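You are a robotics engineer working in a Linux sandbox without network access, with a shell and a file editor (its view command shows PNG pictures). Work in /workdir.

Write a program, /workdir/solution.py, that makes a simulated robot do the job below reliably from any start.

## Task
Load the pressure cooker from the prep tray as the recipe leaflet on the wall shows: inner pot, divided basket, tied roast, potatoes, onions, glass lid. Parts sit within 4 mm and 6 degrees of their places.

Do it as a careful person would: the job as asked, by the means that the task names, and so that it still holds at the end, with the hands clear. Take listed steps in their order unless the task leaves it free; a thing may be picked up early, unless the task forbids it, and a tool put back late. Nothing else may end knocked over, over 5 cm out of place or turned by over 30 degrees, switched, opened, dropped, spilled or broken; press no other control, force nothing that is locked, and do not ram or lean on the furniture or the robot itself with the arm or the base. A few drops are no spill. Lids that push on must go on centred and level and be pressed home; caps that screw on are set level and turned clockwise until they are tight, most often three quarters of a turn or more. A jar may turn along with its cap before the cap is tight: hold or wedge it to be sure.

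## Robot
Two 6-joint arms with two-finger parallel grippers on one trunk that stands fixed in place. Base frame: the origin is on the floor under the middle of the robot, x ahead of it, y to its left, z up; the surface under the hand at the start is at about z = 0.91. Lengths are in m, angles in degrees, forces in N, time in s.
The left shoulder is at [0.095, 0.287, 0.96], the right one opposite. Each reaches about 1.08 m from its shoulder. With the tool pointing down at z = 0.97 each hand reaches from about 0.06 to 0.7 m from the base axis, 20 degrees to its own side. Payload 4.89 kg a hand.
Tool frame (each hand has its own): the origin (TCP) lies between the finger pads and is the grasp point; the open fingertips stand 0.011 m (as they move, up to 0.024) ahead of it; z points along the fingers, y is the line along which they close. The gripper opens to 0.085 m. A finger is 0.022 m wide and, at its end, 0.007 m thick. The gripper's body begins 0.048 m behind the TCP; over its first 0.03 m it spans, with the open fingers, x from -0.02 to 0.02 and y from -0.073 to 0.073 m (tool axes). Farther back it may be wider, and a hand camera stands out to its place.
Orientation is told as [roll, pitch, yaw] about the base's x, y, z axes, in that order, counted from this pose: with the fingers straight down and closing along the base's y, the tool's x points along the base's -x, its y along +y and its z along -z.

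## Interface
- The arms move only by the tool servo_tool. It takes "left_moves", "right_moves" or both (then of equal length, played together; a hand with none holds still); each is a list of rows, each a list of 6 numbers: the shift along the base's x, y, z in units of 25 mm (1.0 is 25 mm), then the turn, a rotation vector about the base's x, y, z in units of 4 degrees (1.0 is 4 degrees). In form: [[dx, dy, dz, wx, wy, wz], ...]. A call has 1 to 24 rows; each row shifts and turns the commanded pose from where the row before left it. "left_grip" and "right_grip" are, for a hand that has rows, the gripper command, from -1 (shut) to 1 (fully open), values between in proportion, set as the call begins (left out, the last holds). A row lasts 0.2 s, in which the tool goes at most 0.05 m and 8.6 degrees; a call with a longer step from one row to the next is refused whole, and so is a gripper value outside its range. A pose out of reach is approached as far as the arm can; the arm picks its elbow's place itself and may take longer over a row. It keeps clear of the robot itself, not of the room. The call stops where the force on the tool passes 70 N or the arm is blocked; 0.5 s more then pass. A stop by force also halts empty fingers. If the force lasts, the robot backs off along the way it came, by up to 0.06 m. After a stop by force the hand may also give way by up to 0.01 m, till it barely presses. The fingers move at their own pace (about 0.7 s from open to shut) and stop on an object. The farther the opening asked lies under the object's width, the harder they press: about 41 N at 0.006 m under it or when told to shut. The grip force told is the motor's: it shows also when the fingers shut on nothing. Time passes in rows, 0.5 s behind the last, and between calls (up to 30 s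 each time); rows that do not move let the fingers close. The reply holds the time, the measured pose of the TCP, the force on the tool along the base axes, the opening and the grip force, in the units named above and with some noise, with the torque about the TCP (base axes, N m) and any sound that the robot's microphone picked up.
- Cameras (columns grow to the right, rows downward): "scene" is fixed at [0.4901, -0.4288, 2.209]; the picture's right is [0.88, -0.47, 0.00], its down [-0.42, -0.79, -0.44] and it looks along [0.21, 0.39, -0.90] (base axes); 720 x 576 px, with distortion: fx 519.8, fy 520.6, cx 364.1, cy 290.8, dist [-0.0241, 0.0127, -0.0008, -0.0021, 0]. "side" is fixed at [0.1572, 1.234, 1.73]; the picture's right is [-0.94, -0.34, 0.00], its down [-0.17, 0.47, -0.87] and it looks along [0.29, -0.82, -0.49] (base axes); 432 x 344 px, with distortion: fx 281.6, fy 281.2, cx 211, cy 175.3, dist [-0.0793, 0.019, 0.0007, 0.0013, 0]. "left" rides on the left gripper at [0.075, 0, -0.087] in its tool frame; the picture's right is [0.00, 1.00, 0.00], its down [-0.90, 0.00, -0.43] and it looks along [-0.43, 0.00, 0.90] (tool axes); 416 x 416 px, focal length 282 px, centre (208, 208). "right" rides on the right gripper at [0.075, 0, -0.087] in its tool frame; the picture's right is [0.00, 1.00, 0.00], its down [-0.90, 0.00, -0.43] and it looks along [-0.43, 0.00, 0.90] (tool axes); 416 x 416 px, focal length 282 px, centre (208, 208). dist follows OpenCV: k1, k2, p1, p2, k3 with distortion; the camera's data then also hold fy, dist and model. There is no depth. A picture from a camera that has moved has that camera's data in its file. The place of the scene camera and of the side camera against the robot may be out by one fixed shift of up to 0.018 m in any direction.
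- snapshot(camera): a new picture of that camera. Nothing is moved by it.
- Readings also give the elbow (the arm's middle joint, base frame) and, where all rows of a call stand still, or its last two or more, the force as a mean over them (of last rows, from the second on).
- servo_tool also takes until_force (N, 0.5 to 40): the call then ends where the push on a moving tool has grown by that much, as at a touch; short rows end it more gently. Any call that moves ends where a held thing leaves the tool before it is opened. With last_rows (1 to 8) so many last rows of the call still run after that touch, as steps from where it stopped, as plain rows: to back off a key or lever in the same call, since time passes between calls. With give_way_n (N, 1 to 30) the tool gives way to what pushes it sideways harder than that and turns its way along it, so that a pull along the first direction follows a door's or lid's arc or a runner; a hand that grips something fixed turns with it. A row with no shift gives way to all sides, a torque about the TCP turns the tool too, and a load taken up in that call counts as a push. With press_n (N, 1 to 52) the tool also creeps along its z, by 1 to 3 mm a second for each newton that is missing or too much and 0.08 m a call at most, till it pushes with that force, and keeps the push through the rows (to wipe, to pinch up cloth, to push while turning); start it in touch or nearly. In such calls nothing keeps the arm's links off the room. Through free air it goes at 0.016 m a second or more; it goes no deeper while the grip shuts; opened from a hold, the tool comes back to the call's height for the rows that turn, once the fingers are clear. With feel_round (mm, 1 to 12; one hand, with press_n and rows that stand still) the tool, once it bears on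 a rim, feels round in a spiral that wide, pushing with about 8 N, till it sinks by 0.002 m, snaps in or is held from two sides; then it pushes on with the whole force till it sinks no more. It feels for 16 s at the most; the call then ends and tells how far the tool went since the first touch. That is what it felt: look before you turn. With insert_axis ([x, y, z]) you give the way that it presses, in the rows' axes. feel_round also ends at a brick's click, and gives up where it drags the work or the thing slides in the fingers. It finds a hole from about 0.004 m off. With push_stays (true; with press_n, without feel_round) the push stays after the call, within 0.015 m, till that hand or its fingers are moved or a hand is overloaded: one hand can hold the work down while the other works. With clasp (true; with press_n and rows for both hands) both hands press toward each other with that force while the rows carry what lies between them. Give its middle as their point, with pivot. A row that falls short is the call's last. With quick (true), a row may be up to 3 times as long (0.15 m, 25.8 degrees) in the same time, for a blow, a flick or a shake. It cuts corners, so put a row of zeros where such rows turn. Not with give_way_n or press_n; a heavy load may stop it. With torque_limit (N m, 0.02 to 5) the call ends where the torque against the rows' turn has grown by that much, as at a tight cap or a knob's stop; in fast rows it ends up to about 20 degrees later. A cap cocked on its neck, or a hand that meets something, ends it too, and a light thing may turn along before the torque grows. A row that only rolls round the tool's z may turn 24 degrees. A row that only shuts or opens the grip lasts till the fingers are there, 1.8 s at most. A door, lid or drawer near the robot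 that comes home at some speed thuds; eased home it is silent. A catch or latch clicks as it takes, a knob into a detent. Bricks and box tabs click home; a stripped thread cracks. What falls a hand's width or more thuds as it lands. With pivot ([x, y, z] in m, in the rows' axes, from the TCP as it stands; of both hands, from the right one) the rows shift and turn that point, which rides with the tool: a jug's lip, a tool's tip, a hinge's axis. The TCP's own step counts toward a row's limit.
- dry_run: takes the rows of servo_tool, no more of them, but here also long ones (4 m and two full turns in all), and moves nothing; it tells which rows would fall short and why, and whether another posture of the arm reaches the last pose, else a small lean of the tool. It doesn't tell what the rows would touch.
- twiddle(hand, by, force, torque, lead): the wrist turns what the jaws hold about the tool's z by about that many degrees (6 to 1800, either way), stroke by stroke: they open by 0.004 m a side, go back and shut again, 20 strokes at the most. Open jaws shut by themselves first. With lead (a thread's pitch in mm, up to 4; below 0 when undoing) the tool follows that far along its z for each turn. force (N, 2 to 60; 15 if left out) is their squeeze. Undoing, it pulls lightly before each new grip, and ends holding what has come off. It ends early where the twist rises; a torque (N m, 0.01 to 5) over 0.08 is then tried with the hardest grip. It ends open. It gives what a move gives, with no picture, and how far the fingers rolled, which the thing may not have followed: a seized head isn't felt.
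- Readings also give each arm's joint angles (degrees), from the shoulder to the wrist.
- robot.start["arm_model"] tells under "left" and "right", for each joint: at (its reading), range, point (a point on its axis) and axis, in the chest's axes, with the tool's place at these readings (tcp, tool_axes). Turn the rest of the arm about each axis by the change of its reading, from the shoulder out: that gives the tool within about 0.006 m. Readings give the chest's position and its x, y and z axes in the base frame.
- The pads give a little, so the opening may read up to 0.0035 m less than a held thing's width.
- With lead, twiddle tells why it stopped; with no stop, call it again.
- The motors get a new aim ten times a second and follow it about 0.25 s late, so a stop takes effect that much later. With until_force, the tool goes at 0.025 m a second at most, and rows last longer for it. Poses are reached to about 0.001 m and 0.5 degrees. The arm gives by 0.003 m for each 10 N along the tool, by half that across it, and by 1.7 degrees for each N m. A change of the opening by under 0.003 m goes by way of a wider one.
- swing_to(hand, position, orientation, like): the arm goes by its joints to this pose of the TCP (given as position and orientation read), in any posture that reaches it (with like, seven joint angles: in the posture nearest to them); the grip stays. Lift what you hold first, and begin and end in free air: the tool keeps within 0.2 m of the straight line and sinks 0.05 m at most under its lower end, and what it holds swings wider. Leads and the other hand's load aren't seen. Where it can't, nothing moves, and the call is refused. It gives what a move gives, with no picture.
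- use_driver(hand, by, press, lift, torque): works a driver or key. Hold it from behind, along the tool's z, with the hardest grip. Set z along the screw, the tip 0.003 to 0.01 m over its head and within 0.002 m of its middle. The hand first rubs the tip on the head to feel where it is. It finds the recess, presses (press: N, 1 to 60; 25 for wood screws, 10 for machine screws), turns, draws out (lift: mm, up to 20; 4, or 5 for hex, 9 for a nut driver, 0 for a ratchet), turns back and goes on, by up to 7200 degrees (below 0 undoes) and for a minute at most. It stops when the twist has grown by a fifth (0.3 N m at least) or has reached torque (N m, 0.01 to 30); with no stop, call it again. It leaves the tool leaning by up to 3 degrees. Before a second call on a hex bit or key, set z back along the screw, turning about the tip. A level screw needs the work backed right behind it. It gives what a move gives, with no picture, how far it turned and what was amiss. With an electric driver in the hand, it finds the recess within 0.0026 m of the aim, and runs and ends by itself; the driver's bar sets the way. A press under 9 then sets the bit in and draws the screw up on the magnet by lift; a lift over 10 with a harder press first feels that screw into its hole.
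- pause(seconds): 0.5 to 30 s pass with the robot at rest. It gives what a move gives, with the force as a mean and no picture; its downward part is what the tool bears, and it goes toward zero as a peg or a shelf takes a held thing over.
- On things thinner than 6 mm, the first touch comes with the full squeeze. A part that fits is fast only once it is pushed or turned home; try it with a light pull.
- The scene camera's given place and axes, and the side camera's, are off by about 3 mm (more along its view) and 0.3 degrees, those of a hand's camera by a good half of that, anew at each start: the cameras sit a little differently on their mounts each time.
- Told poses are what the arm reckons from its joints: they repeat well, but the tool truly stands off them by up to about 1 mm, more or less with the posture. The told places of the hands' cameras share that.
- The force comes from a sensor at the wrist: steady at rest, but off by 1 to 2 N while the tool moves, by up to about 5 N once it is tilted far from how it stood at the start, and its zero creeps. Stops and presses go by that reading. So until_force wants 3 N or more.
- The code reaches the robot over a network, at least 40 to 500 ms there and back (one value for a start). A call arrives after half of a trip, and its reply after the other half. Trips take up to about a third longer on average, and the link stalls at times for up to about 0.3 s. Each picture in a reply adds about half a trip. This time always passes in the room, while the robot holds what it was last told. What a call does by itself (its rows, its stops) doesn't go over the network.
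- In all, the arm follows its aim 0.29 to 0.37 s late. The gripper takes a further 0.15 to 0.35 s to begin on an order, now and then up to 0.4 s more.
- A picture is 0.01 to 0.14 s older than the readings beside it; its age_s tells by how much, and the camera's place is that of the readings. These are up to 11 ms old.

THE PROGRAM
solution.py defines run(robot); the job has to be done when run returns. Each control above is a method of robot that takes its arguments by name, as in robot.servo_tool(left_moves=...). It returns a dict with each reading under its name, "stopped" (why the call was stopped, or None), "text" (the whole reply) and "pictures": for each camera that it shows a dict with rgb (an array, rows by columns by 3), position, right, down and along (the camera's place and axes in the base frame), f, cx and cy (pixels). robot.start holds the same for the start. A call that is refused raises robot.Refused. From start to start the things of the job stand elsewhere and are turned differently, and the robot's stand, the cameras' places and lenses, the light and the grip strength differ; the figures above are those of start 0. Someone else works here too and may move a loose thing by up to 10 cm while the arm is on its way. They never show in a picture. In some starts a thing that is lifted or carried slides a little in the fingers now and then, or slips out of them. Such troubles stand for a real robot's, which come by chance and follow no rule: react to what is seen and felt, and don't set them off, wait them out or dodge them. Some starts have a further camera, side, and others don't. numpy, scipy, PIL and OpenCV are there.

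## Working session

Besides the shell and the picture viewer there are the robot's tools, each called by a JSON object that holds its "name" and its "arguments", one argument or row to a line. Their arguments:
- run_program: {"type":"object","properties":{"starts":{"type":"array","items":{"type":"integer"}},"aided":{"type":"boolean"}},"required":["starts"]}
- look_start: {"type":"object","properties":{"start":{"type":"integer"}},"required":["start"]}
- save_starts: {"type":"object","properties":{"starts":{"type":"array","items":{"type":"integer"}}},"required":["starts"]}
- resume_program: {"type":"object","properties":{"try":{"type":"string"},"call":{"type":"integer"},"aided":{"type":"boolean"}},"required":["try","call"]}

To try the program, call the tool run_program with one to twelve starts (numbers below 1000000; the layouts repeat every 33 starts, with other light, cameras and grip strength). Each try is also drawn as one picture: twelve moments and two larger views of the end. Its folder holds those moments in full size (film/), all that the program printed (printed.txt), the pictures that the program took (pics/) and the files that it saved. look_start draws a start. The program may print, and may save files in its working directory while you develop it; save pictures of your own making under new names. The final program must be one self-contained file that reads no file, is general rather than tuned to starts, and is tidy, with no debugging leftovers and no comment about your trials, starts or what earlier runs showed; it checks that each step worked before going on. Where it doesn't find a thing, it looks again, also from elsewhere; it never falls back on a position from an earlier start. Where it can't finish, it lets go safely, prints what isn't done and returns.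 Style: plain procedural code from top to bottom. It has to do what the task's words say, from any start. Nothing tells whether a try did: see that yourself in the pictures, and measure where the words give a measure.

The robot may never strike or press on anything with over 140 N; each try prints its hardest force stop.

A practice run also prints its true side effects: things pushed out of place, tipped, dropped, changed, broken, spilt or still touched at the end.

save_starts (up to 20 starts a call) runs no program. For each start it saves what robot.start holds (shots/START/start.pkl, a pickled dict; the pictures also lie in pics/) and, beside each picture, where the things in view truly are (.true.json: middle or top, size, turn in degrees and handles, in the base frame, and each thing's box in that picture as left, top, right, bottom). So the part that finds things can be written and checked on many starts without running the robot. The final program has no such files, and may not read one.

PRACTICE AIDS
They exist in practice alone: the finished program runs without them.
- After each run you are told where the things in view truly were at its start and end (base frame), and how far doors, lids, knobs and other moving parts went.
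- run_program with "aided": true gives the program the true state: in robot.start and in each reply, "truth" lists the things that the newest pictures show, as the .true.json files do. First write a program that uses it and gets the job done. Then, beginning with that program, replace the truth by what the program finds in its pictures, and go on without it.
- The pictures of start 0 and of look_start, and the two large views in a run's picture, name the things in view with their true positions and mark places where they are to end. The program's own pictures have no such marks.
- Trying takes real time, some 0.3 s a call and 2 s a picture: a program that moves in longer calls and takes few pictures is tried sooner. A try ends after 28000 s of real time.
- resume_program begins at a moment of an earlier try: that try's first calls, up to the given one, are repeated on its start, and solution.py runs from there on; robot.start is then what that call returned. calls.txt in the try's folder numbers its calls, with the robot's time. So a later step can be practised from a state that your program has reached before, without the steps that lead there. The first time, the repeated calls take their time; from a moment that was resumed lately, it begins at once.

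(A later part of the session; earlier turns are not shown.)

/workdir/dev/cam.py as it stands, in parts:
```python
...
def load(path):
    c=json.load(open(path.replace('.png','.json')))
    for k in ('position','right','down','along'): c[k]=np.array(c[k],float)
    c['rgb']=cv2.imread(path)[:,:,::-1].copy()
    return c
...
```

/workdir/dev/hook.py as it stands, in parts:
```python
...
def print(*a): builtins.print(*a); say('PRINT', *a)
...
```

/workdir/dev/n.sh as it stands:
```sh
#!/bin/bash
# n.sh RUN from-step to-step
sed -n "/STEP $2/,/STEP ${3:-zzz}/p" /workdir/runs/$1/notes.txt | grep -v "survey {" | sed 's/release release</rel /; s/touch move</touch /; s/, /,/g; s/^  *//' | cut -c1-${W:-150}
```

{"name": "run_program", "arguments": {
  "starts": [32,80,22,19,100,103,107,111,113,120],
  "aided": true
}}

```text
start 32: the program ran to its end; ended at 946 s after 428 calls; force stops 0; side effects: none; picture: runs/042_start32/film.png
truly, at the start (base frame, m): inner pot middle [0.43, 0.695, 0.992], turned -85.0 degrees; roasting basket middle [0.412, 0.44, 0.977], turned 83.0 degrees; basket divider middle [0.415, 0.205, 0.955], turned -90.0 degrees; basket divider middle [0.415, 0.16, 0.955], turned -90.0 degrees; tied roast middle [0.415, 0.087, 0.942], turned 2.0 degrees; red potato middle [0.37, 0.003, 0.935], turned -90.0 degrees; white onion middle [0.46, 0.003, 0.936], turned -90.0 degrees; red potato middle [0.403, -0.153, 0.931], turned 175.0 degrees; white onion middle [0.464, -0.195, 0.932], turned 41.0 degrees; glass lid middle [0.705, 0.656, 0.935], turned -90.0 degrees; minus key middle [0.56, 0.409, 1.068], slid to -0.0 (shut 0.0, open 0.002); plus key middle [0.557, 0.321, 1.068], slid to -0.0 (shut 0.0, open 0.002); meat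 key middle [0.558, 0.365, 1.022], slid to -0.0 (shut 0.0, open 0.002); rice key middle [0.56, 0.401, 1.022], slid to -0.0 (shut 0.0, open 0.002); steam key middle [0.557, 0.329, 1.022], slid to -0.0 (shut 0.0, open 0.002); slow key middle [0.558, 0.365, 0.993], slid to -0.0 (shut 0.0, open 0.002)
truly, at the end (base frame, m): inner pot middle [0.715, 0.361, 1.078], turned -93.0 degrees; roasting basket middle [0.715, 0.359, 1.065], turned 88.0 degrees; basket divider middle [0.717, 0.394, 1.055], turned -93.0 degrees; basket divider middle [0.715, 0.324, 1.055], turned -92.0 degrees; tied roast middle [0.717, 0.358, 1.042], turned -5.0 degrees; red potato middle [0.738, 0.294, 1.035], turned -169.0 degrees; white onion middle [0.743, 0.423, 1.036], turned -17.0 degrees; red potato middle [0.686, 0.297, 1.035], turned 68.0 degrees; white onion middle [0.693, 0.425, 1.036], turned 154.0 degrees; glass lid middle [0.715, 0.361, 1.179], turned -92.0 degrees; rice key middle [0.56, 0.401, 1.022], slid to -0.0 (shut 0.0, open 0.002); steam key middle [0.557, 0.329, 1.022], slid to -0.0 (shut 0.0, open 0.002); sear key middle [0.56, 0.401, 0.993], slid to -0.0 (shut 0.0, open 0.002); slow key middle [0.558, 0.365, 0.993], slid to -0.0 (shut 0.0, open 0.002); warm key middle [0.557, 0.329, 0.993], slid to -0.0 (shut 0.0, open 0.002)
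truly, parts that move: minus key slides from 0 (shut) to 2 (open) mm: -0 at the start, -0 to -0 on the way, -0 at the end; plus key slides from 0 (shut) to 2 (open) mm: -0 at the start, -0 to -0 on the way, -0 at the end; meat key slides from 0 (shut) to 2 (open) mm: -0 at the start, -0 to -0 on the way, -0 at the end; rice key slides from 0 (shut) to 2 (open) mm: -0 at the start, -0 to -0 on the way, -0 at the end; steam key slides from 0 (shut) to 2 (open) mm: -0 at the start, -0 to -0 on the way, -0 at the end; slow key slides from 0 (shut) to 2 (open) mm: -0 at the start, -0 to -0 on the way, -0 at the end; box near outer flap turns from 0 (shut) to 150 (open) degrees: 6.4 at the start, 6.4 to 6.4 on the way, 6.4 at the end; box front inner flap turns from 0 (shut) to 150 (open) degrees: -0 at the start, -0 to -0 on the way, -0 at the end
The cooker is loaded.

start 80: the program ran to its end; ended at 1237 s after 533 calls; force stops 0; side effects: none; picture: runs/042_start80/film.png
truly, at the start (base frame, m): inner pot middle [0.53, 0.465, 0.992], turned -82.0 degrees; roasting basket middle [0.499, 0.156, 0.979], turned 73.0 degrees; basket divider middle [0.515, -0.045, 0.955], turned -90.0 degrees; basket divider middle [0.515, -0.09, 0.955], turned -90.0 degrees; tied roast middle [0.515, -0.163, 0.942], turned 2.0 degrees; red potato middle [0.47, -0.247, 0.935], turned -90.0 degrees; white onion middle [0.56, -0.247, 0.936], turned -90.0 degrees; red potato middle [0.555, -0.42, 0.931], turned 157.0 degrees; white onion middle [0.56, -0.315, 0.936], turned -20.0 degrees; glass lid middle [0.804, 0.406, 0.935], turned -90.0 degrees; minus key middle [0.66, 0.159, 1.068], slid to -0.0 (shut 0.0, open 0.002); plus key middle [0.657, 0.071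, 1.068], slid to -0.0 (shut 0.0, open 0.002); rice key middle [0.66, 0.151, 1.022], slid to -0.0 (shut 0.0, open 0.002); meat key middle [0.658, 0.115, 1.022], slid to -0.0 (shut 0.0, open 0.002); steam key middle [0.657, 0.079, 1.022], slid to -0.0 (shut 0.0, open 0.002); sear key middle [0.66, 0.151, 0.993], slid to -0.0 (shut 0.0, open 0.002)
truly, at the end (base frame, m): inner pot middle [0.815, 0.109, 1.078], turned -92.0 degrees; roasting basket middle [0.815, 0.111, 1.065], turned 88.0 degrees; basket divider middle [0.812, 0.076, 1.055], turned -92.0 degrees; basket divider middle [0.817, 0.146, 1.055], turned -92.0 degrees; tied roast middle [0.816, 0.11, 1.042], turned -2.0 degrees; red potato middle [0.839, 0.045, 1.035], turned -167.0 degrees; white onion middle [0.791, 0.175, 1.036], turned 25.0 degrees; red potato middle [0.786, 0.048, 1.035], turned 54.0 degrees; white onion middle [0.841, 0.175, 1.036], turned 116.0 degrees; glass lid middle [0.815, 0.109, 1.179], turned -93.0 degrees
truly, parts that move: minus key slides from 0 (shut) to 2 (open) mm: -0 at the start, -0 to -0 on the way, -0 at the end; plus key slides from 0 (shut) to 2 (open) mm: -0 at the start, -0 to -0 on the way, -0 at the end; rice key slides from 0 (shut) to 2 (open) mm: -0 at the start, -0 to -0 on the way, -0 at the end; meat key slides from 0 (shut) to 2 (open) mm: -0 at the start, -0 to -0 on the way, -0 at the end; steam key slides from 0 (shut) to 2 (open) mm: -0 at the start, -0 to -0 on the way, -0 at the end; sear key slides from 0 (shut) to 2 (open) mm: -0 at the start, -0 to -0 on the way, -0 at the end; box front inner flap turns from 0 (shut) to 150 (open) degrees: -0 at the start, -0 to -0 on the way, -0 at the end; box near outer flap turns from 0 (shut) to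 150 (open) degrees: 6.4 at the start, 6.4 to 6.4 on the way, 6.4 at the end
The cooker is loaded.

start 22: the program ran to its end; ended at 960 s after 379 calls; force stops 0; side effects: none; picture: runs/042_start22/film.png
truly, at the start (base frame, m): inner pot middle [0.48, 0.715, 0.992], turned -82.0 degrees; roasting basket middle [0.425, 0.442, 0.977], turned 162.0 degrees; basket divider middle [0.45, 0.215, 0.955], turned -91.0 degrees; basket divider middle [0.449, 0.17, 0.955], turned -91.0 degrees; tied roast middle [0.447, 0.097, 0.942], turned 1.0 degrees; red potato middle [0.4, 0.014, 0.935], turned -91.0 degrees; white onion middle [0.49, 0.012, 0.936], turned -91.0 degrees; red potato middle [0.487, -0.226, 0.931], turned 83.0 degrees; white onion middle [0.503, -0.127, 0.932], turned 101.0 degrees; glass lid middle [0.755, 0.656, 0.935], turned -90.0 degrees; plus key middle [0.607, 0.321, 1.068], slid to -0.0 (shut 0.0, open 0.002); prep tray middle [0.449, 0.185, 0.921], turned -91.0 degrees; minus key middle [0.61, 0.409, 1.068], slid to -0.0 (shut 0.0, open 0.002); steam key middle [0.607, 0.329, 1.022], slid to -0.0 (shut 0.0, open 0.002); meat key middle [0.608, 0.365, 1.022], slid to -0.0 (shut 0.0, open 0.002); rice paddle middle [0.618, -0.063, 0.915], turned -87.0 degrees
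truly, at the end (base frame, m): inner pot middle [0.765, 0.36, 1.078], turned -92.0 degrees; roasting basket middle [0.766, 0.36, 1.065], turned 88.0 degrees; basket divider middle [0.765, 0.324, 1.055], turned -92.0 degrees; basket divider middle [0.767, 0.394, 1.055], turned -92.0 degrees; tied roast middle [0.767, 0.36, 1.042], turned -4.0 degrees; red potato middle [0.789, 0.295, 1.035], turned -173.0 degrees; white onion middle [0.793, 0.422, 1.036], turned -17.0 degrees; red potato middle [0.738, 0.297, 1.035], turned -41.0 degrees; white onion middle [0.743, 0.425, 1.035], turned 135.0 degrees; glass lid middle [0.765, 0.36, 1.179], turned -92.0 degrees; rice key middle [0.61, 0.401, 1.022], slid to -0.0 (shut 0.0, open 0.002); meat key middle [0.608, 0.365, 1.022], slid to -0.0 (shut 0.0, open 0.002); sear key middle [0.61, 0.401, 0.993], slid to -0.0 (shut 0.0, open 0.002)
truly, parts that move: plus key slides from 0 (shut) to 2 (open) mm: -0 at the start, -0 to -0 on the way, -0 at the end; minus key slides from 0 (shut) to 2 (open) mm: -0 at the start, -0 to -0 on the way, -0 at the end; steam key slides from 0 (shut) to 2 (open) mm: -0 at the start, -0 to -0 on the way, -0 at the end; meat key slides from 0 (shut) to 2 (open) mm: -0 at the start, -0 to -0 on the way, -0 at the end; rice key slides from 0 (shut) to 2 (open) mm: -0 at the start, -0 to -0 on the way, -0 at the end; warm key slides from 0 (shut) to 2 (open) mm: -0 at the start, -0 to -0 on the way, -0 at the end; sear key slides from 0 (shut) to 2 (open) mm: -0 at the start, -0 to -0 on the way, -0 at the end; pot sensor slides from 0 (shut) to 4 (open) mm: -0 at the start, -0 to -0 on the way, -0 at the end
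inner pot: the fingers met something on their way to the inner pot
second onion: stopped in row 6 (left hand): the held thing left the tool; the commanded pose is now the measured one
The cooker is loaded.

start 19: the program ran to its end; ended at 1096 s after 485 calls; force stops 0; side effects: none; picture: runs/042_start19/film.png
truly, at the start (base frame, m): inner pot middle [0.488, 0.668, 0.992], turned -86.0 degrees; roasting basket middle [0.447, 0.365, 0.979], turned 21.0 degrees; basket divider middle [0.465, 0.155, 0.955], turned -90.0 degrees; basket divider middle [0.465, 0.11, 0.955], turned -90.0 degrees; tied roast middle [0.465, 0.037, 0.942], turned 2.0 degrees; red potato middle [0.42, -0.047, 0.935], turned -90.0 degrees; white onion middle [0.51, -0.047, 0.936], turned -90.0 degrees; red potato middle [0.49, -0.294, 0.931], turned 95.0 degrees; white onion middle [0.509, -0.21, 0.932], turned 163.0 degrees; glass lid middle [0.755, 0.606, 0.935], turned -90.0 degrees; minus key middle [0.61, 0.359, 1.068], slid to -0.0 (shut 0.0, open 0.002); plus key middle [0.607, 0.271, 1.068], slid to -0.0 (shut 0.0, open 0.002); meat key middle [0.608, 0.315, 1.022], slid to -0.0 (shut 0.0, open 0.002); rice key middle [0.61, 0.351, 1.022], slid to -0.0 (shut 0.0, open 0.002); steam key middle [0.607, 0.279, 1.022], slid to -0.0 (shut 0.0, open 0.002); prep tray middle [0.465, 0.125, 0.921], turned -90.0 degrees
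truly, at the end (base frame, m): inner pot middle [0.766, 0.309, 1.078], turned -93.0 degrees; roasting basket middle [0.765, 0.31, 1.065], turned 87.0 degrees; basket divider middle [0.767, 0.345, 1.055], turned -93.0 degrees; basket divider middle [0.763, 0.275, 1.055], turned -93.0 degrees; tied roast middle [0.768, 0.31, 1.042], turned -2.0 degrees; red potato middle [0.787, 0.245, 1.035], turned 176.0 degrees; white onion middle [0.794, 0.372, 1.036], turned -18.0 degrees; red potato middle [0.736, 0.246, 1.035], turned -20.0 degrees; white onion middle [0.742, 0.376, 1.036], turned -85.0 degrees; glass lid middle [0.766, 0.309, 1.179], turned -92.0 degrees
truly, parts that move: minus key slides from 0 (shut) to 2 (open) mm: -0 at the start, -0 to -0 on the way, -0 at the end; plus key slides from 0 (shut) to 2 (open) mm: -0 at the start, -0 to -0 on the way, -0 at the end; meat key slides from 0 (shut) to 2 (open) mm: -0 at the start, -0 to -0 on the way, -0 at the end; rice key slides from 0 (shut) to 2 (open) mm: -0 at the start, -0 to -0 on the way, -0 at the end; steam key slides from 0 (shut) to 2 (open) mm: -0 at the start, -0 to -0 on the way, -0 at the end; slow key slides from 0 (shut) to 2 (open) mm: -0 at the start, -0 to -0 on the way, -0 at the end; box near outer flap turns from 0 (shut) to 150 (open) degrees: 6.4 at the start, 6.4 to 6.4 on the way, 6.4 at the end; box front inner flap turns from 0 (shut) to 150 (open) degrees: -0 at the start, -0 to -0 on the way, -0 at the end
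roast: the roast has rolled in the fingers and would not land square
second potato: the potato is no longer where it was seen
The cooker is loaded.

start 100: the program ran to its end; ended at 976 s after 428 calls; force stops 0; side effects: none; picture: runs/042_start100/film.png
truly, at the start (base frame, m): inner pot middle [0.428, 0.713, 0.992], turned -81.0 degrees; roasting basket middle [0.416, 0.45, 0.977], turned 93.0 degrees; basket divider middle [0.408, 0.224, 0.955], turned -89.0 degrees; basket divider middle [0.409, 0.179, 0.955], turned -89.0 degrees; tied roast middle [0.409, 0.106, 0.942], turned 3.0 degrees; red potato middle [0.365, 0.021, 0.935], turned -89.0 degrees; white onion middle [0.455, 0.022, 0.936], turned -89.0 degrees; red potato middle [0.459, -0.052, 0.935], turned -92.0 degrees; white onion middle [0.455, -0.279, 0.932], turned -137.0 degrees; glass lid middle [0.705, 0.656, 0.935], turned -90.0 degrees; plus key middle [0.557, 0.321, 1.068], slid to -0.0 (shut 0.0, open 0.002); minus key middle [0.56, 0.409, 1.068], slid to -0.0 (shut 0.0, open 0.002); rice paddle middle [0.568, -0.063, 0.915], turned -87.0 degrees; prep tray middle [0.409, 0.194, 0.921], turned -89.0 degrees; steam key middle [0.557, 0.329, 1.022], slid to -0.0 (shut 0.0, open 0.002); meat key middle [0.558, 0.365, 1.022], slid to -0.0 (shut 0.0, open 0.002)
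truly, at the end (base frame, m): inner pot middle [0.715, 0.36, 1.078], turned -93.0 degrees; roasting basket middle [0.715, 0.36, 1.065], turned 88.0 degrees; basket divider middle [0.716, 0.395, 1.055], turned -92.0 degrees; basket divider middle [0.715, 0.325, 1.055], turned -92.0 degrees; tied roast middle [0.715, 0.36, 1.042], turned -3.0 degrees; red potato middle [0.738, 0.295, 1.035], turned -166.0 degrees; white onion middle [0.741, 0.422, 1.036], turned -4.0 degrees; red potato middle [0.686, 0.296, 1.035], turned -161.0 degrees; white onion middle [0.691, 0.425, 1.036], turned -22.0 degrees; glass lid middle [0.715, 0.36, 1.179], turned -94.0 degrees
truly, parts that move: plus key slides from 0 (shut) to 2 (open) mm: -0 at the start, -0 to -0 on the way, -0 at the end; minus key slides from 0 (shut) to 2 (open) mm: -0 at the start, -0 to -0 on the way, -0 at the end; steam key slides from 0 (shut) to 2 (open) mm: -0 at the start, -0 to -0 on the way, -0 at the end; meat key slides from 0 (shut) to 2 (open) mm: -0 at the start, -0 to -0 on the way, -0 at the end; rice key slides from 0 (shut) to 2 (open) mm: -0 at the start, -0 to -0 on the way, -0 at the end; warm key slides from 0 (shut) to 2 (open) mm: -0 at the start, -0 to -0 on the way, -0 at the end; box near outer flap turns from 0 (shut) to 150 (open) degrees: 6.4 at the start, 6.4 to 6.4 on the way, 6.4 at the end; box front inner flap turns from 0 (shut) to 150 (open) degrees: -0 at the start, -0 to -0 on the way, -0 at the end
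inner pot: the inner pot is not held as it should be
inner pot: the pot has slid in the fingers as far as its lip
inner pot: the pot has slid in the fingers as far as its lip
The cooker is loaded.

start 103: the program ran to its end; ended at 998 s after 433 calls; force stops 0; side effects: none; picture: runs/042_start103/film.png
truly, at the start (base frame, m): inner pot middle [0.48, 0.715, 0.992], turned -82.0 degrees; roasting basket middle [0.465, 0.345, 0.979], turned -90.0 degrees; basket divider middle [0.465, 0.205, 0.955], turned -90.0 degrees; basket divider middle [0.465, 0.16, 0.955], turned -90.0 degrees; tied roast middle [0.465, 0.087, 0.942], turned 2.0 degrees; red potato middle [0.42, 0.003, 0.935], turned -90.0 degrees; white onion middle [0.51, 0.003, 0.936], turned -90.0 degrees; red potato middle [0.34, -0.099, 0.932], turned 15.0 degrees; white onion middle [0.478, -0.177, 0.932], turned -68.0 degrees; glass lid middle [0.754, 0.656, 0.935], turned -90.0 degrees; minus key middle [0.61, 0.409, 1.068], slid to -0.0 (shut 0.0, open 0.002); plus key middle [0.607, 0.322, 1.068], slid to -0.0 (shut 0.0, open 0.002); meat key middle [0.608, 0.366, 1.022], slid to -0.0 (shut 0.0, open 0.002); rice key middle [0.61, 0.401, 1.022], slid to -0.0 (shut 0.0, open 0.002); steam key middle [0.607, 0.33, 1.022], slid to -0.0 (shut 0.0, open 0.002); slow key middle [0.608, 0.366, 0.993], slid to -0.0 (shut 0.0, open 0.002)
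truly, at the end (base frame, m): inner pot middle [0.765, 0.36, 1.078], turned -92.0 degrees; roasting basket middle [0.765, 0.359, 1.065], turned -92.0 degrees; basket divider middle [0.765, 0.394, 1.055], turned -92.0 degrees; basket divider middle [0.764, 0.323, 1.055], turned -92.0 degrees; tied roast middle [0.765, 0.359, 1.042], turned -2.0 degrees; red potato middle [0.788, 0.294, 1.035], turned -168.0 degrees; white onion middle [0.792, 0.423, 1.036], turned -19.0 degrees; red potato middle [0.736, 0.295, 1.035], turned -105.0 degrees; white onion middle [0.742, 0.423, 1.036], turned 73.0 degrees; glass lid middle [0.765, 0.36, 1.179], turned -92.0 degrees; rice key middle [0.609, 0.402, 1.022], slid to -0.0 (shut 0.0, open 0.002); meat key middle [0.608, 0.366, 1.022], slid to -0.0 (shut 0.0, open 0.002); steam key middle [0.607, 0.33, 1.022], slid to -0.0 (shut 0.0, open 0.002); sear key middle [0.609, 0.402, 0.993], slid to -0.0 (shut 0.0, open 0.002); slow key middle [0.608, 0.366, 0.993], slid to -0.0 (shut 0.0, open 0.002); warm key middle [0.607, 0.33, 0.993], slid to -0.0 (shut 0.0, open 0.002)
truly, parts that move: minus key slides from 0 (shut) to 2 (open) mm: -0 at the start, -0 to -0 on the way, -0 at the end; plus key slides from 0 (shut) to 2 (open) mm: -0 at the start, -0 to -0 on the way, -0 at the end; meat key slides from 0 (shut) to 2 (open) mm: -0 at the start, -0 to -0 on the way, -0 at the end; rice key slides from 0 (shut) to 2 (open) mm: -0 at the start, -0 to -0 on the way, -0 at the end; steam key slides from 0 (shut) to 2 (open) mm: -0 at the start, -0 to -0 on the way, -0 at the end; slow key slides from 0 (shut) to 2 (open) mm: -0 at the start, -0 to -0 on the way, -0 at the end; box near outer flap turns from 0 (shut) to 150 (open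) degrees: 6.4 at the start, 6.4 to 6.4 on the way, 6.4 at the end; sear key slides from 0 (shut) to 2 (open) mm: -0 at the start, -0 to -0 on the way, -0 at the end
The cooker is loaded.

start 107: the program ran to its end; ended at 1173 s after 466 calls; force stops 0; side effects: none; picture: runs/042_start107/film.png
truly, at the start (base frame, m): inner pot middle [0.528, 0.451, 0.992], turned -83.0 degrees; roasting basket middle [0.508, 0.097, 0.979], turned -90.0 degrees; basket divider middle [0.509, -0.043, 0.955], turned -90.0 degrees; basket divider middle [0.509, -0.088, 0.955], turned -90.0 degrees; tied roast middle [0.509, -0.161, 0.942], turned 2.0 degrees; red potato middle [0.465, -0.246, 0.935], turned -90.0 degrees; white onion middle [0.555, -0.245, 0.936], turned -90.0 degrees; red potato middle [0.472, -0.45, 0.931], turned -170.0 degrees; white onion middle [0.585, -0.46, 0.932], turned -1.0 degrees; glass lid middle [0.804, 0.406, 0.935], turned -90.0 degrees; minus key middle [0.66, 0.159, 1.068], slid to -0.0 (shut 0.0, open 0.002); plus key middle [0.657, 0.072, 1.068], slid to -0.0 (shut 0.0, open 0.002); meat key middle [0.658, 0.116, 1.022], slid to -0.0 (shut 0.0, open 0.002); rice key middle [0.66, 0.151, 1.022], slid to -0.0 (shut 0.0, open 0.002); steam key middle [0.657, 0.08, 1.022], slid to -0.0 (shut 0.0, open 0.002); prep tray middle [0.509, -0.073, 0.921], turned -90.0 degrees
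truly, at the end (base frame, m): inner pot middle [0.815, 0.111, 1.078], turned -92.0 degrees; roasting basket middle [0.814, 0.11, 1.065], turned -93.0 degrees; basket divider middle [0.815, 0.145, 1.055], turned -93.0 degrees; basket divider middle [0.814, 0.075, 1.055], turned -93.0 degrees; tied roast middle [0.814, 0.111, 1.042], turned -2.0 degrees; red potato middle [0.838, 0.045, 1.035], turned -166.0 degrees; white onion middle [0.791, 0.176, 1.036], turned 21.0 degrees; red potato middle [0.785, 0.048, 1.035], turned 58.0 degrees; white onion middle [0.841, 0.173, 1.036], turned 72.0 degrees; glass lid middle [0.814, 0.111, 1.179], turned -92.0 degrees
truly, parts that move: minus key slides from 0 (shut) to 2 (open) mm: -0 at the start, -0 to -0 on the way, -0 at the end; plus key slides from 0 (shut) to 2 (open) mm: -0 at the start, -0 to -0 on the way, -0 at the end; meat key slides from 0 (shut) to 2 (open) mm: -0 at the start, -0 to -0 on the way, -0 at the end; rice key slides from 0 (shut) to 2 (open) mm: -0 at the start, -0 to -0 on the way, -0 at the end; steam key slides from 0 (shut) to 2 (open) mm: -0 at the start, -0 to -0 on the way, -0 at the end; slow key slides from 0 (shut) to 2 (open) mm: -0 at the start, -0 to -0 on the way, -0 at the end; box front inner flap turns from 0 (shut) to 150 (open) degrees: -0 at the start, -0 to -0 on the way, -0 at the end; box near outer flap turns from 0 (shut) to 150 (open) degrees: 6.4 at the start, 6.4 to 6.4 on the way, 6.4 at the end
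The cooker is loaded.

start 111: the program ran to its end; ended at 1248 s after 556 calls; force stops 0; side effects: none; picture: runs/042_start111/film.png
truly, at the start (base frame, m): inner pot middle [0.525, 0.743, 0.992], turned 89.0 degrees; roasting basket middle [0.472, 0.423, 0.979], turned 175.0 degrees; basket divider middle [0.515, 0.255, 0.955], turned -90.0 degrees; basket divider middle [0.515, 0.21, 0.955], turned -90.0 degrees; tied roast middle [0.515, 0.137, 0.942], turned 2.0 degrees; red potato middle [0.47, 0.053, 0.935], turned -90.0 degrees; white onion middle [0.568, -0.144, 0.932], turned 63.0 degrees; red potato middle [0.486, -0.101, 0.931], turned -116.0 degrees; white onion middle [0.56, -0.015, 0.936], turned -20.0 degrees; glass lid middle [0.805, 0.706, 0.935], turned -90.0 degrees; plus key middle [0.657, 0.371, 1.068], slid to -0.0 (shut 0.0, open 0.002); minus key middle [0.66, 0.459, 1.068], slid to -0.0 (shut 0.0, open 0.002); meat key middle [0.658, 0.415, 1.022], slid to -0.0 (shut 0.0, open 0.002); steam key middle [0.657, 0.379, 1.022], slid to -0.0 (shut 0.0, open 0.002); rice key middle [0.66, 0.451, 1.022], slid to -0.0 (shut 0.0, open 0.002); slow key middle [0.658, 0.415, 0.993], slid to -0.0 (shut 0.0, open 0.002)
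truly, at the end (base frame, m): inner pot middle [0.815, 0.41, 1.078], turned 89.0 degrees; roasting basket middle [0.815, 0.41, 1.065], turned 88.0 degrees; basket divider middle [0.814, 0.374, 1.055], turned -91.0 degrees; basket divider middle [0.817, 0.445, 1.055], turned -92.0 degrees; tied roast middle [0.814, 0.41, 1.042], turned -3.0 degrees; red potato middle [0.839, 0.344, 1.035], turned -165.0 degrees; white onion middle [0.79, 0.474, 1.036], turned 176.0 degrees; red potato middle [0.787, 0.346, 1.035], turned 132.0 degrees; white onion middle [0.841, 0.472, 1.036], turned 53.0 degrees; glass lid middle [0.815, 0.41, 1.179], turned -91.0 degrees; rice key middle [0.66, 0.451, 1.022], slid to -0.0 (shut 0.0, open 0.002); meat key middle [0.658, 0.415, 1.022], slid to -0.0 (shut 0.0, open 0.002); steam key middle [0.657, 0.379, 1.022], slid to -0.0 (shut 0.0, open 0.002); sear key middle [0.66, 0.451, 0.993], slid to -0.0 (shut 0.0, open 0.002); slow key middle [0.658, 0.415, 0.993], slid to -0.0 (shut 0.0, open 0.002)
truly, parts that move: plus key slides from 0 (shut) to 2 (open) mm: -0 at the start, -0 to -0 on the way, -0 at the end; minus key slides from 0 (shut) to 2 (open) mm: -0 at the start, -0 to -0 on the way, -0 at the end; meat key slides from 0 (shut) to 2 (open) mm: -0 at the start, -0 to -0 on the way, -0 at the end; steam key slides from 0 (shut) to 2 (open) mm: -0 at the start, -0 to -0 on the way, -0 at the end; rice key slides from 0 (shut) to 2 (open) mm: -0 at the start, -0 to -0 on the way, -0 at the end; slow key slides from 0 (shut) to 2 (open) mm: -0 at the start, -0 to -0 on the way, -0 at the end; sear key slides from 0 (shut) to 2 (open) mm: -0 at the start, -0 to -0 on the way, -0 at the end; pot sensor slides from 0 (shut) to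 4 (open) mm: -0 at the start, -0 to 4 on the way, 4 at the end
inner pot: the fingers met something on their way to the inner pot
right divider: stopped in row 6 (left hand): the held thing left the tool; the commanded pose is now the measured one
right divider: not seen in its place
second onion: stopped in row 12 (left hand): the held thing left the tool; the commanded pose is now the measured one
second onion: not seen in its place
The cooker is loaded.

start 113: the program ran to its end; ended at 1264 s after 516 calls; force stops 0; side effects: none; picture: runs/042_start113/film.png
truly, at the start (base frame, m): inner pot middle [0.53, 0.465, 0.992], turned -82.0 degrees; roasting basket middle [0.499, 0.156, 0.979], turned 73.0 degrees; basket divider middle [0.515, -0.045, 0.955], turned -90.0 degrees; basket divider middle [0.515, -0.09, 0.955], turned -90.0 degrees; tied roast middle [0.515, -0.163, 0.942], turned 2.0 degrees; red potato middle [0.47, -0.247, 0.935], turned -90.0 degrees; white onion middle [0.56, -0.247, 0.936], turned -90.0 degrees; red potato middle [0.555, -0.42, 0.931], turned 157.0 degrees; white onion middle [0.56, -0.315, 0.936], turned -20.0 degrees; glass lid middle [0.804, 0.406, 0.935], turned -90.0 degrees; minus key middle [0.66, 0.159, 1.068], slid to -0.0 (shut 0.0, open 0.002); plus key middle [0.657, 0.071, 1.068], slid to -0.0 (shut 0.0, open 0.002); rice key middle [0.66, 0.151, 1.022], slid to -0.0 (shut 0.0, open 0.002); meat key middle [0.658, 0.115, 1.022], slid to -0.0 (shut 0.0, open 0.002); steam key middle [0.657, 0.079, 1.022], slid to -0.0 (shut 0.0, open 0.002); sear key middle [0.66, 0.151, 0.993], slid to -0.0 (shut 0.0, open 0.002)
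truly, at the end (base frame, m): inner pot middle [0.815, 0.11, 1.078], turned -94.0 degrees; roasting basket middle [0.816, 0.11, 1.065], turned 86.0 degrees; basket divider middle [0.816, 0.075, 1.055], turned -94.0 degrees; basket divider middle [0.819, 0.145, 1.055], turned -94.0 degrees; tied roast middle [0.815, 0.111, 1.042], turned -7.0 degrees; red potato middle [0.838, 0.045, 1.035], turned -170.0 degrees; white onion middle [0.843, 0.172, 1.036], turned 53.0 degrees; red potato middle [0.786, 0.048, 1.035], turned 23.0 degrees; white onion middle [0.794, 0.176, 1.036], turned 90.0 degrees; glass lid middle [0.815, 0.11, 1.179], turned -94.0 degrees
truly, parts that move: minus key slides from 0 (shut) to 2 (open) mm: -0 at the start, -0 to -0 on the way, -0 at the end; plus key slides from 0 (shut) to 2 (open) mm: -0 at the start, -0 to -0 on the way, -0 at the end; rice key slides from 0 (shut) to 2 (open) mm: -0 at the start, -0 to -0 on the way, -0 at the end; meat key slides from 0 (shut) to 2 (open) mm: -0 at the start, -0 to -0 on the way, -0 at the end; steam key slides from 0 (shut) to 2 (open) mm: -0 at the start, -0 to -0 on the way, -0 at the end; sear key slides from 0 (shut) to 2 (open) mm: -0 at the start, -0 to -0 on the way, -0 at the end; box front inner flap turns from 0 (shut) to 150 (open) degrees: -0 at the start, -0 to -0 on the way, -0 at the end; box near outer flap turns from 0 (shut) to 150 (open) degrees: 6.4 at the start, 6.4 to 6.4 on the way, 6.4 at the end
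roast: the roast has rolled in the fingers and would not land square
second onion: the onion is no longer where it was seen
The cooker is loaded.

start 120: the program ran to its end; ended at 1375 s after 622 calls; force stops 0; side effects: none; picture: runs/042_start120/film.png
truly, at the start (base frame, m): inner pot middle [0.53, 0.465, 0.992], turned -82.0 degrees; roasting basket middle [0.482, 0.218, 0.977], turned -91.0 degrees; basket divider middle [0.515, -0.045, 0.955], turned -90.0 degrees; basket divider middle [0.515, -0.09, 0.955], turned -90.0 degrees; tied roast middle [0.515, -0.163, 0.942], turned 2.0 degrees; red potato middle [0.47, -0.247, 0.935], turned -90.0 degrees; white onion middle [0.56, -0.247, 0.936], turned -90.0 degrees; red potato middle [0.469, -0.426, 0.931], turned -68.0 degrees; white onion middle [0.56, -0.315, 0.936], turned -20.0 degrees; glass lid middle [0.804, 0.406, 0.935], turned -90.0 degrees; minus key middle [0.66, 0.159, 1.068], slid to -0.0 (shut 0.0, open 0.002); plus key middle [0.657, 0.071, 1.068], slid to -0.0 (shut 0.0, open 0.002); meat key middle [0.658, 0.115, 1.022], slid to -0.0 (shut 0.0, open 0.002); rice key middle [0.66, 0.151, 1.022], slid to -0.0 (shut 0.0, open 0.002); steam key middle [0.657, 0.079, 1.022], slid to -0.0 (shut 0.0, open 0.002); slow key middle [0.658, 0.115, 0.993], slid to -0.0 (shut 0.0, open 0.002)
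truly, at the end (base frame, m): inner pot middle [0.814, 0.11, 1.078], turned -92.0 degrees; roasting basket middle [0.815, 0.11, 1.065], turned -92.0 degrees; basket divider middle [0.814, 0.075, 1.055], turned -92.0 degrees; basket divider middle [0.815, 0.144, 1.055], turned -92.0 degrees; tied roast middle [0.816, 0.11, 1.042], turned -5.0 degrees; red potato middle [0.838, 0.045, 1.035], turned -168.0 degrees; white onion middle [0.791, 0.173, 1.036], turned 21.0 degrees; red potato middle [0.785, 0.046, 1.035], turned 172.0 degrees; white onion middle [0.842, 0.172, 1.036], turned 114.0 degrees; glass lid middle [0.814, 0.11, 1.179], turned -92.0 degrees
truly, parts that move: minus key slides from 0 (shut) to 2 (open) mm: -0 at the start, -0 to -0 on the way, -0 at the end; plus key slides from 0 (shut) to 2 (open) mm: -0 at the start, -0 to -0 on the way, -0 at the end; meat key slides from 0 (shut) to 2 (open) mm: -0 at the start, -0 to -0 on the way, -0 at the end; rice key slides from 0 (shut) to 2 (open) mm: -0 at the start, -0 to -0 on the way, -0 at the end; steam key slides from 0 (shut) to 2 (open) mm: -0 at the start, -0 to -0 on the way, -0 at the end; slow key slides from 0 (shut) to 2 (open) mm: -0 at the start, -0 to -0 on the way, -0 at the end; box front inner flap turns from 0 (shut) to 150 (open) degrees: -0 at the start, -0 to -0 on the way, -0 at the end; box near outer flap turns from 0 (shut) to 150 (open) degrees: 6.4 at the start, 6.4 to 6.4 on the way, 6.4 at the end
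roast: the roast has rolled in the fingers and would not land square
second onion: stopped in row 1 (left hand): the held thing left the tool; the commanded pose is now the measured one
The cooker is loaded.
```

```bash
cd /workdir; cp dev/sol.py dev/sol_042.py; cp dev/sol.py solution.py; cat dev/res.py; python3 dev/res.py 042
```

```text
# final state of each try of a run, from the logged truth: python3 dev/res.py 025
import sys,glob,pickle,re,numpy as np
from scipy.spatial.transform import Rotation as R
for d in sorted(glob.glob('/workdir/runs/%s_*'%sys.argv[1]),key=lambda d:int(d.split('start')[-1])):
    L=pickle.load(open(d+'/log.pkl','rb')); c=None; last={}
    for e in L:
        g={}
        for x in e['truth']:
            if x['name']=='pressure cooker': c=x
            g.setdefault(x['name'],[]).append(x)
        for n,v in g.items():
            v=[x for x in v if c and np.hypot(*(np.array(x['centre'])-c['centre'])[:2])<0.12]
            if v and len(v)>=len(last.get(n,[])): last[n]=v
    psi=c['yaw']+90; out=[]
    for n,z,y0 in (('inner pot',1.078,None),('roasting basket',1.065,90),('basket divider',1.055,90),('tied roast',1.042,0),('red potato',1.035,None),('white onion',1.036,None),('glass lid',1.179,90)):
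        for x in last.get(n,[]):
            p=R.from_euler('z',-psi,degrees=True).apply(np.array(x['centre'])-[*c['centre'][:2],z])*1000
            if n=='basket divider': p[1]-=35*np.sign(p[1])
            if n[:3] in('red','whi'): p[:2]-=np.sign(p[:2])*[25,64]
            s='%s(%d,%d%s)'%({'inn':'pot','roa':'bask','bas':'div','tie':'roast','red':'p','whi':'o','gla':'lid'}[n[:3]],*np.round(p[:2]),',z%d'%round(p[2]) if abs(p[2])>1.4 else '')
            if y0 is not None:
                a=(x['yaw']-psi-y0+90)%180-90
                if abs(a)>=2: s+='y%d'%a
            if n=='inner pot': s+='f%d'%((x['yaw']-psi+90+9)%18-9)
            if x['tilt'] and n[:3] not in('red','whi'): s+='t%d'%x['tilt']
            out.append(s+('!' if np.linalg.norm(p)>4.01 else ''))
    N=open(d+'/notes.txt').read()
    print(d.split('start')[-1],' '.join(out),'| slides',N.count('release release<slide'),'stirs',N.count('press 48'),'| thud' if 'hud' in N else '')
19 pot(1,-1)f-1 bask(0,0) div(1,0) div(-1,0) roast(3,0) p(-1,0) p(-2,-1) o(2,-1) o(0,1) lid(1,-1) | slides 8 stirs 1 
22 pot(0,0)f0 bask(1,0) div(1,-1) div(1,-1) roast(2,0)y-2 p(1,0) p(0,0) o(1,-1) o(1,0) lid(0,0) | slides 3 stirs 0 
32 pot(0,1)f-1 bask(0,-1) div(1,-1) div(1,-1) roast(2,-2)y-3 p(0,-1) p(-2,0) o(1,0) o(1,0) lid(0,1) | slides 8 stirs 1 
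80 pot(0,-1)f0 bask(0,1) div(-2,1) div(1,1) roast(1,0) p(1,0) p(-2,1) o(-1,0) o(-1,2) lid(0,-1) | slides 11 stirs 1 
100 pot(0,0)f-1 bask(0,0) div(0,0) div(1,0) roast(0,0) p(0,0) p(-2,-1) o(-1,-1) o(-1,0) lid(0,0)y-2 | slides 4 stirs 1 
103 pot(0,0)f0 bask(0,-1) div(-1,-1) div(0,-2) roast(0,-1) p(0,-1) p(-2,-2) o(0,0) o(0,-2) lid(0,0) | slides 8 stirs 1 
107 pot(0,1)f0 bask(-1,0) div(-1,0) div(0,0) roast(-1,1) p(0,0) p(-3,1) o(-1,1) o(-1,0) lid(-1,1) | slides 5 stirs 1 
111 pot(0,0)f1 bask(0,0) div(0,-1) div(1,0) roast(-1,0) p(1,-1) p(-1,-1) o(-2,-1) o(-1,-1) lid(0,0) | slides 12 stirs 2 
113 pot(0,0)f-2 bask(1,0)y-2 div(2,0)y-2 div(3,0)y-2 roast(0,1)y-5 p(0,0) p(-2,1) o(1,-1) o(2,1) lid(0,0)y-2 | slides 7 stirs 0 
120 pot(-1,0)f0 bask(0,0) div(0,0) div(-1,-1) roast(1,0)y-3 p(0,0) p(-3,-1) o(-1,-2) o(0,-1) lid(-1,0) | slides 14 stirs 1 
```

```bash
cd /workdir && cat > dev/t1.py <<'E'
import pickle,glob
for d in sorted(glob.glob('/workdir/runs/042_*')):
    L=pickle.load(open(d+'/log.pkl','rb'))
    s=[(e['call'],x) for e in L for x in e['truth'] if 'sensor' in x['name']]
    print(d[-8:],len(s),[(c,x.get('centre'),{k:v for k,v in x.items() if k not in('name','centre','box','size','yaw','tilt')}) for c,x in (s[:1]+s[-1:])])
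E
python3 dev/t1.py | cut -c1-420; for s in 113 120 32 22; do echo == $s; W=190 dev/n.sh 042_start$s roast 'first potato' | grep -v see_basket; done
```

```text
start100 32 [(17, [0.716, 0.36, 0.994], {'moves': 'slides', 'axis': [0.0, 0.0, -1.0], 'now': -0.0, 'shut_open': [0.0, 0.004]}), (427, [0.716, 0.36, 0.99], {'moves': 'slides', 'axis': [0.0, 0.0, -1.0], 'now': 0.004, 'shut_open': [0.0, 0.004]})]
start103 28 [(17, [0.766, 0.36, 0.994], {'moves': 'slides', 'axis': [0.0, 0.0, -1.0], 'now': -0.0, 'shut_open': [0.0, 0.004]}), (432, [0.766, 0.36, 0.99], {'moves': 'slides', 'axis': [0.0, 0.0, -1.0], 'now': 0.004, 'shut_open': [0.0, 0.004]})]
start107 15 [(101, [0.816, 0.11, 0.99], {'moves': 'slides', 'axis': [0.0, 0.0, -1.0], 'now': 0.004, 'shut_open': [0.0, 0.004]}), (454, [0.816, 0.11, 0.99], {'moves': 'slides', 'axis': [0.0, 0.0, -1.0], 'now': 0.004, 'shut_open': [0.0, 0.004]})]
start111 32 [(17, [0.816, 0.41, 0.994], {'moves': 'slides', 'axis': [0.0, 0.0, -1.0], 'now': -0.0, 'shut_open': [0.0, 0.004]}), (555, [0.816, 0.41, 0.99], {'moves': 'slides', 'axis': [0.0, 0.0, -1.0], 'now': 0.004, 'shut_open': [0.0, 0.004]})]
start113 22 [(55, [0.816, 0.11, 0.99], {'moves': 'slides', 'axis': [0.0, 0.0, -1.0], 'now': 0.004, 'shut_open': [0.0, 0.004]}), (495, [0.816, 0.11, 0.99], {'moves': 'slides', 'axis': [0.0, 0.0, -1.0], 'now': 0.004, 'shut_open': [0.0, 0.004]})]
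start120 24 [(102, [0.816, 0.11, 0.99], {'moves': 'slides', 'axis': [0.0, 0.0, -1.0], 'now': 0.004, 'shut_open': [0.0, 0.004]}), (610, [0.816, 0.11, 0.99], {'moves': 'slides', 'axis': [0.0, 0.0, -1.0], 'now': 0.004, 'shut_open': [0.0, 0.004]})]
_start19 40 [(17, [0.766, 0.31, 0.994], {'moves': 'slides', 'axis': [0.0, 0.0, -1.0], 'now': -0.0, 'shut_open': [0.0, 0.004]}), (484, [0.766, 0.31, 0.99], {'moves': 'slides', 'axis': [0.0, 0.0, -1.0], 'now': 0.004, 'shut_open': [0.0, 0.004]})]
_start22 1 [(17, [0.766, 0.36, 0.994], {'moves': 'slides', 'axis': [0.0, 0.0, -1.0], 'now': -0.0, 'shut_open': [0.0, 0.004]}), (17, [0.766, 0.36, 0.994], {'moves': 'slides', 'axis': [0.0, 0.0, -1.0], 'now': -0.0, 'shut_open': [0.0, 0.004]})]
_start32 29 [(17, [0.716, 0.36, 0.994], {'moves': 'slides', 'axis': [0.0, 0.0, -1.0], 'now': -0.0, 'shut_open': [0.0, 0.004]}), (427, [0.716, 0.36, 0.99], {'moves': 'slides', 'axis': [0.0, 0.0, -1.0], 'now': 0.004, 'shut_open': [0.0, 0.004]})]
_start80 16 [(127, [0.816, 0.11, 0.99], {'moves': 'slides', 'axis': [0.0, 0.0, -1.0], 'now': 0.004, 'shut_open': [0.0, 0.004]}), (510, [0.816, 0.11, 0.99], {'moves': 'slides', 'axis': [0.0, 0.0, -1.0], 'now': 0.004, 'shut_open': [0.0, 0.004]})]
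== 113
#139 STEP roast t358
#142 close left roast score 0.84 err [-1.3,0.4,0.0] yaw -1.0 TRUE [-300.0,-273.0,942.0] y2 t0
#144 grasp<put_roast roast score 0.77 last 0.72 err [-1.0,0.4,0.0] yaw -0.6 TRUE [-300.0,-273.0,942.0] y2 t0
#147 shut t375 p[-300.7,-272.6,952.2] o[-0.4,-0.1,1.3] F[-0.1,0.3,3.2] w0.0556 g18 
#148 see_held_roast<put_roast roast score 0.46 err [0.1,0.3,-2.3] yaw -0.7 TRUE [-300.0,-273.0,942.0] y2 t0
#154 see_held_roast<put_roast roast score 0.56 err [2.2,0.2,-2.9] yaw -0.0 TRUE [0.0,-2.0,1147.0] y-5 t5
ROLL 4.0 ncc 0.93 along [0.7,2.7]
PRINT roast: the roast has rolled in the fingers and would not land square
#159 touch lower<let_go t415 p[-300.9,-273.0,954.6] o[0.0,0.0,1.4] F[0.1,0.1,-1.9] w0.0556 g17 
#160 rel let_go t416 p[-300.9,-273.0,954.6] o[0.0,0.0,1.4] F[-0.1,0.5,3.1] w0.0556 g18 
#165 close left roast score 0.85 err [-1.2,0.9,0.0] yaw -1.3 TRUE [-300.0,-272.0,942.0] y2 t0
#167 grasp<put_roast roast score 0.79 last 0.72 err [-1.2,1.1,0.0] yaw -1.1 TRUE [-300.0,-272.0,942.0] y2 t0
#170 shut t437 p[-301.3,-271.0,952.8] o[0.1,0.1,0.7] F[-0.1,0.0,3.0] w0.0556 g20 
#171 see_held_roast<put_roast roast score 0.48 err [0.7,0.0,-2.8] yaw -0.3 TRUE [-300.0,-271.0,942.0] y1 t0
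#177 see_held_roast<put_roast roast score 0.56 err [1.7,-0.3,-3.7] yaw -0.3 TRUE [0.0,-2.0,1150.0] y-5 t6
ROLL -0.75 ncc 0.93 along [2.0,2.8]
#178 rel put_roast t458 p[-1.9,-1.4,1116.8] o[-0.1,-0.1,-5.4] F[0.6,0.2,-3.3] w0.0556 g19 
#186 roast_placed roast score 0.74 err [0.8,0.3,0.0] yaw 3.0 TRUE [-2.0,-1.0,1042.0] y-8 t0
#186 roast_placed roast score 0.88 err [0.4,0.4,0.0] yaw 0.3 TRUE [-2.0,-1.0,1042.0] y-8 t0
#186 STEP first potato t473
== 120
#165 STEP roast t378
#168 close left roast score 0.81 err [-1.3,-0.6,0.0] yaw -0.6 TRUE [-300.0,-273.0,942.0] y2 t0
#170 grasp<put_roast roast score 0.78 last 0.75 err [-1.1,-0.6,0.0] yaw -0.5 TRUE [-300.0,-273.0,942.0] y2 t0
#173 shut t393 p[-301.2,-273.6,952.2] o[0.2,-0.3,1.5] F[-0.2,-0.1,3.2] w0.0556 g19 
#174 see_held_roast<put_roast roast score 0.49 err [3.0,-0.4,-4.3] yaw -0.5 TRUE [-300.0,-273.0,942.0] y2 t0
#180 see_held_roast<put_roast roast score 0.56 err [1.6,-0.4,-2.8] yaw -0.2 TRUE [0.0,-2.0,1150.0] y-3 t5
ROLL 1.75 ncc 0.89 along [4.1,1.7]
PRINT roast: the roast has rolled in the fingers and would not land square
#185 rel let_go t431 p[-301.4,-273.9,952.5] o[0.2,0.0,1.5] F[-1.0,0.1,-0.3] w0.0556 g18 
#190 close left roast score 0.81 err [-0.6,-0.4,0.0] yaw -0.3 TRUE [-301.0,-274.0,942.0] y1 t0
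#192 grasp<put_roast roast score 0.77 last 0.73 err [-0.6,-0.3,0.0] yaw -0.1 TRUE [-301.0,-274.0,942.0] y1 t0
#195 shut t450 p[-301.5,-274.1,952.7] o[0.1,-0.1,0.8] F[0.0,0.0,2.3] w0.0556 g19 
#196 see_held_roast<put_roast roast score 0.46 err [0.0,-0.1,-2.0] yaw -0.2 TRUE [-301.0,-274.0,942.0] y1 t0
#202 see_held_roast<put_roast roast score 0.55 err [1.7,-0.9,-2.9] yaw -0.2 TRUE [1.0,-2.0,1150.0] y-3 t6
ROLL -0.5 ncc 0.92 along [0.5,2.6]
#203 rel put_roast t469 p[-1.0,-2.2,1117.7] o[-0.3,-0.8,-3.4] F[-0.7,0.0,-3.7] w0.0556 g19 
#211 roast_placed roast score 0.70 err [1.1,-0.8,0.0] yaw 2.7 TRUE [0.0,-2.0,1042.0] y-6 t0
#211 roast_placed roast score 0.87 err [-0.1,-0.8,0.0] yaw -0.0 TRUE [0.0,-2.0,1042.0] y-6 t0
#211 STEP first potato t482
== 32
#163 STEP roast t370
#166 close left roast score 0.83 err [-1.8,-1.2,0.0] yaw -0.6 TRUE [-300.0,-273.0,942.0] y2 t0
#168 grasp<put_roast roast score 0.76 last 0.70 err [-1.8,-1.0,0.0] yaw -0.6 TRUE [-300.0,-273.0,942.0] y2 t0
#173 shut t388 p[-302.2,-274.0,952.0] o[0.0,0.0,1.3] F[-0.4,-0.6,2.6] w0.0556 g18 
#174 see_held_roast<put_roast roast score 0.49 err [2.3,0.1,-4.5] yaw -0.7 TRUE [-300.0,-274.0,942.0] y2 t0
#180 see_held_roast<put_roast roast score 0.51 err [-1.3,-1.2,-2.3] yaw -0.4 TRUE [2.0,-2.0,1151.0] y-2 t0
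ROLL 0.5 ncc 0.81 along [4.5,0.5]
#181 rel put_roast t407 p[1.3,-3.5,1117.7] o[0.1,0.0,-2.9] F[-0.2,-0.8,-4.4] w0.0559 g14 
#189 roast_placed roast score 0.69 err [-1.0,-0.4,0.0] yaw 2.5 TRUE [3.0,-3.0,1042.0] y-5 t0
#189 roast_placed roast score 0.80 err [-1.2,-2.0,0.0] yaw -0.4 TRUE [3.0,-3.0,1042.0] y-5 t0
#189 STEP first potato t420
== 22
#137 STEP roast t371
#140 close left roast score 0.83 err [-0.9,-0.2,0.0] yaw -1.0 TRUE [-318.0,-263.0,942.0] y1 t0
#142 grasp<put_roast roast score 0.77 last 0.72 err [-0.9,0.1,0.0] yaw -0.9 TRUE [-318.0,-263.0,942.0] y1 t0
#149 shut t396 p[-318.7,-263.0,952.9] o[0.0,0.0,-0.1] F[0.6,0.3,2.7] w0.0559 g16 
#150 see_held_roast<put_roast roast score 0.49 err [0.3,-0.0,-2.1] yaw -0.1 TRUE [-318.0,-263.0,942.0] y0 t0
#156 see_held_roast<put_roast roast score 0.51 err [0.1,0.1,-2.6] yaw -0.5 TRUE [3.0,-1.0,1150.0] y-2 t0
ROLL -0.5 ncc 0.90 along [1.0,1.0]
#157 rel put_roast t418 p[2.1,-0.8,1117.3] o[0.2,-0.1,-2.5] F[0.4,0.3,-3.7] w0.0559 g15 
#165 roast_placed roast score 0.79 err [0.1,-0.3,0.0] yaw 2.5 TRUE [3.0,-1.0,1042.0] y-5 t0
#165 roast_placed roast score 0.87 err [-0.5,-0.1,0.0] yaw 0.2 TRUE [3.0,-1.0,1042.0] y-5 t0
#165 STEP first potato t433
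```

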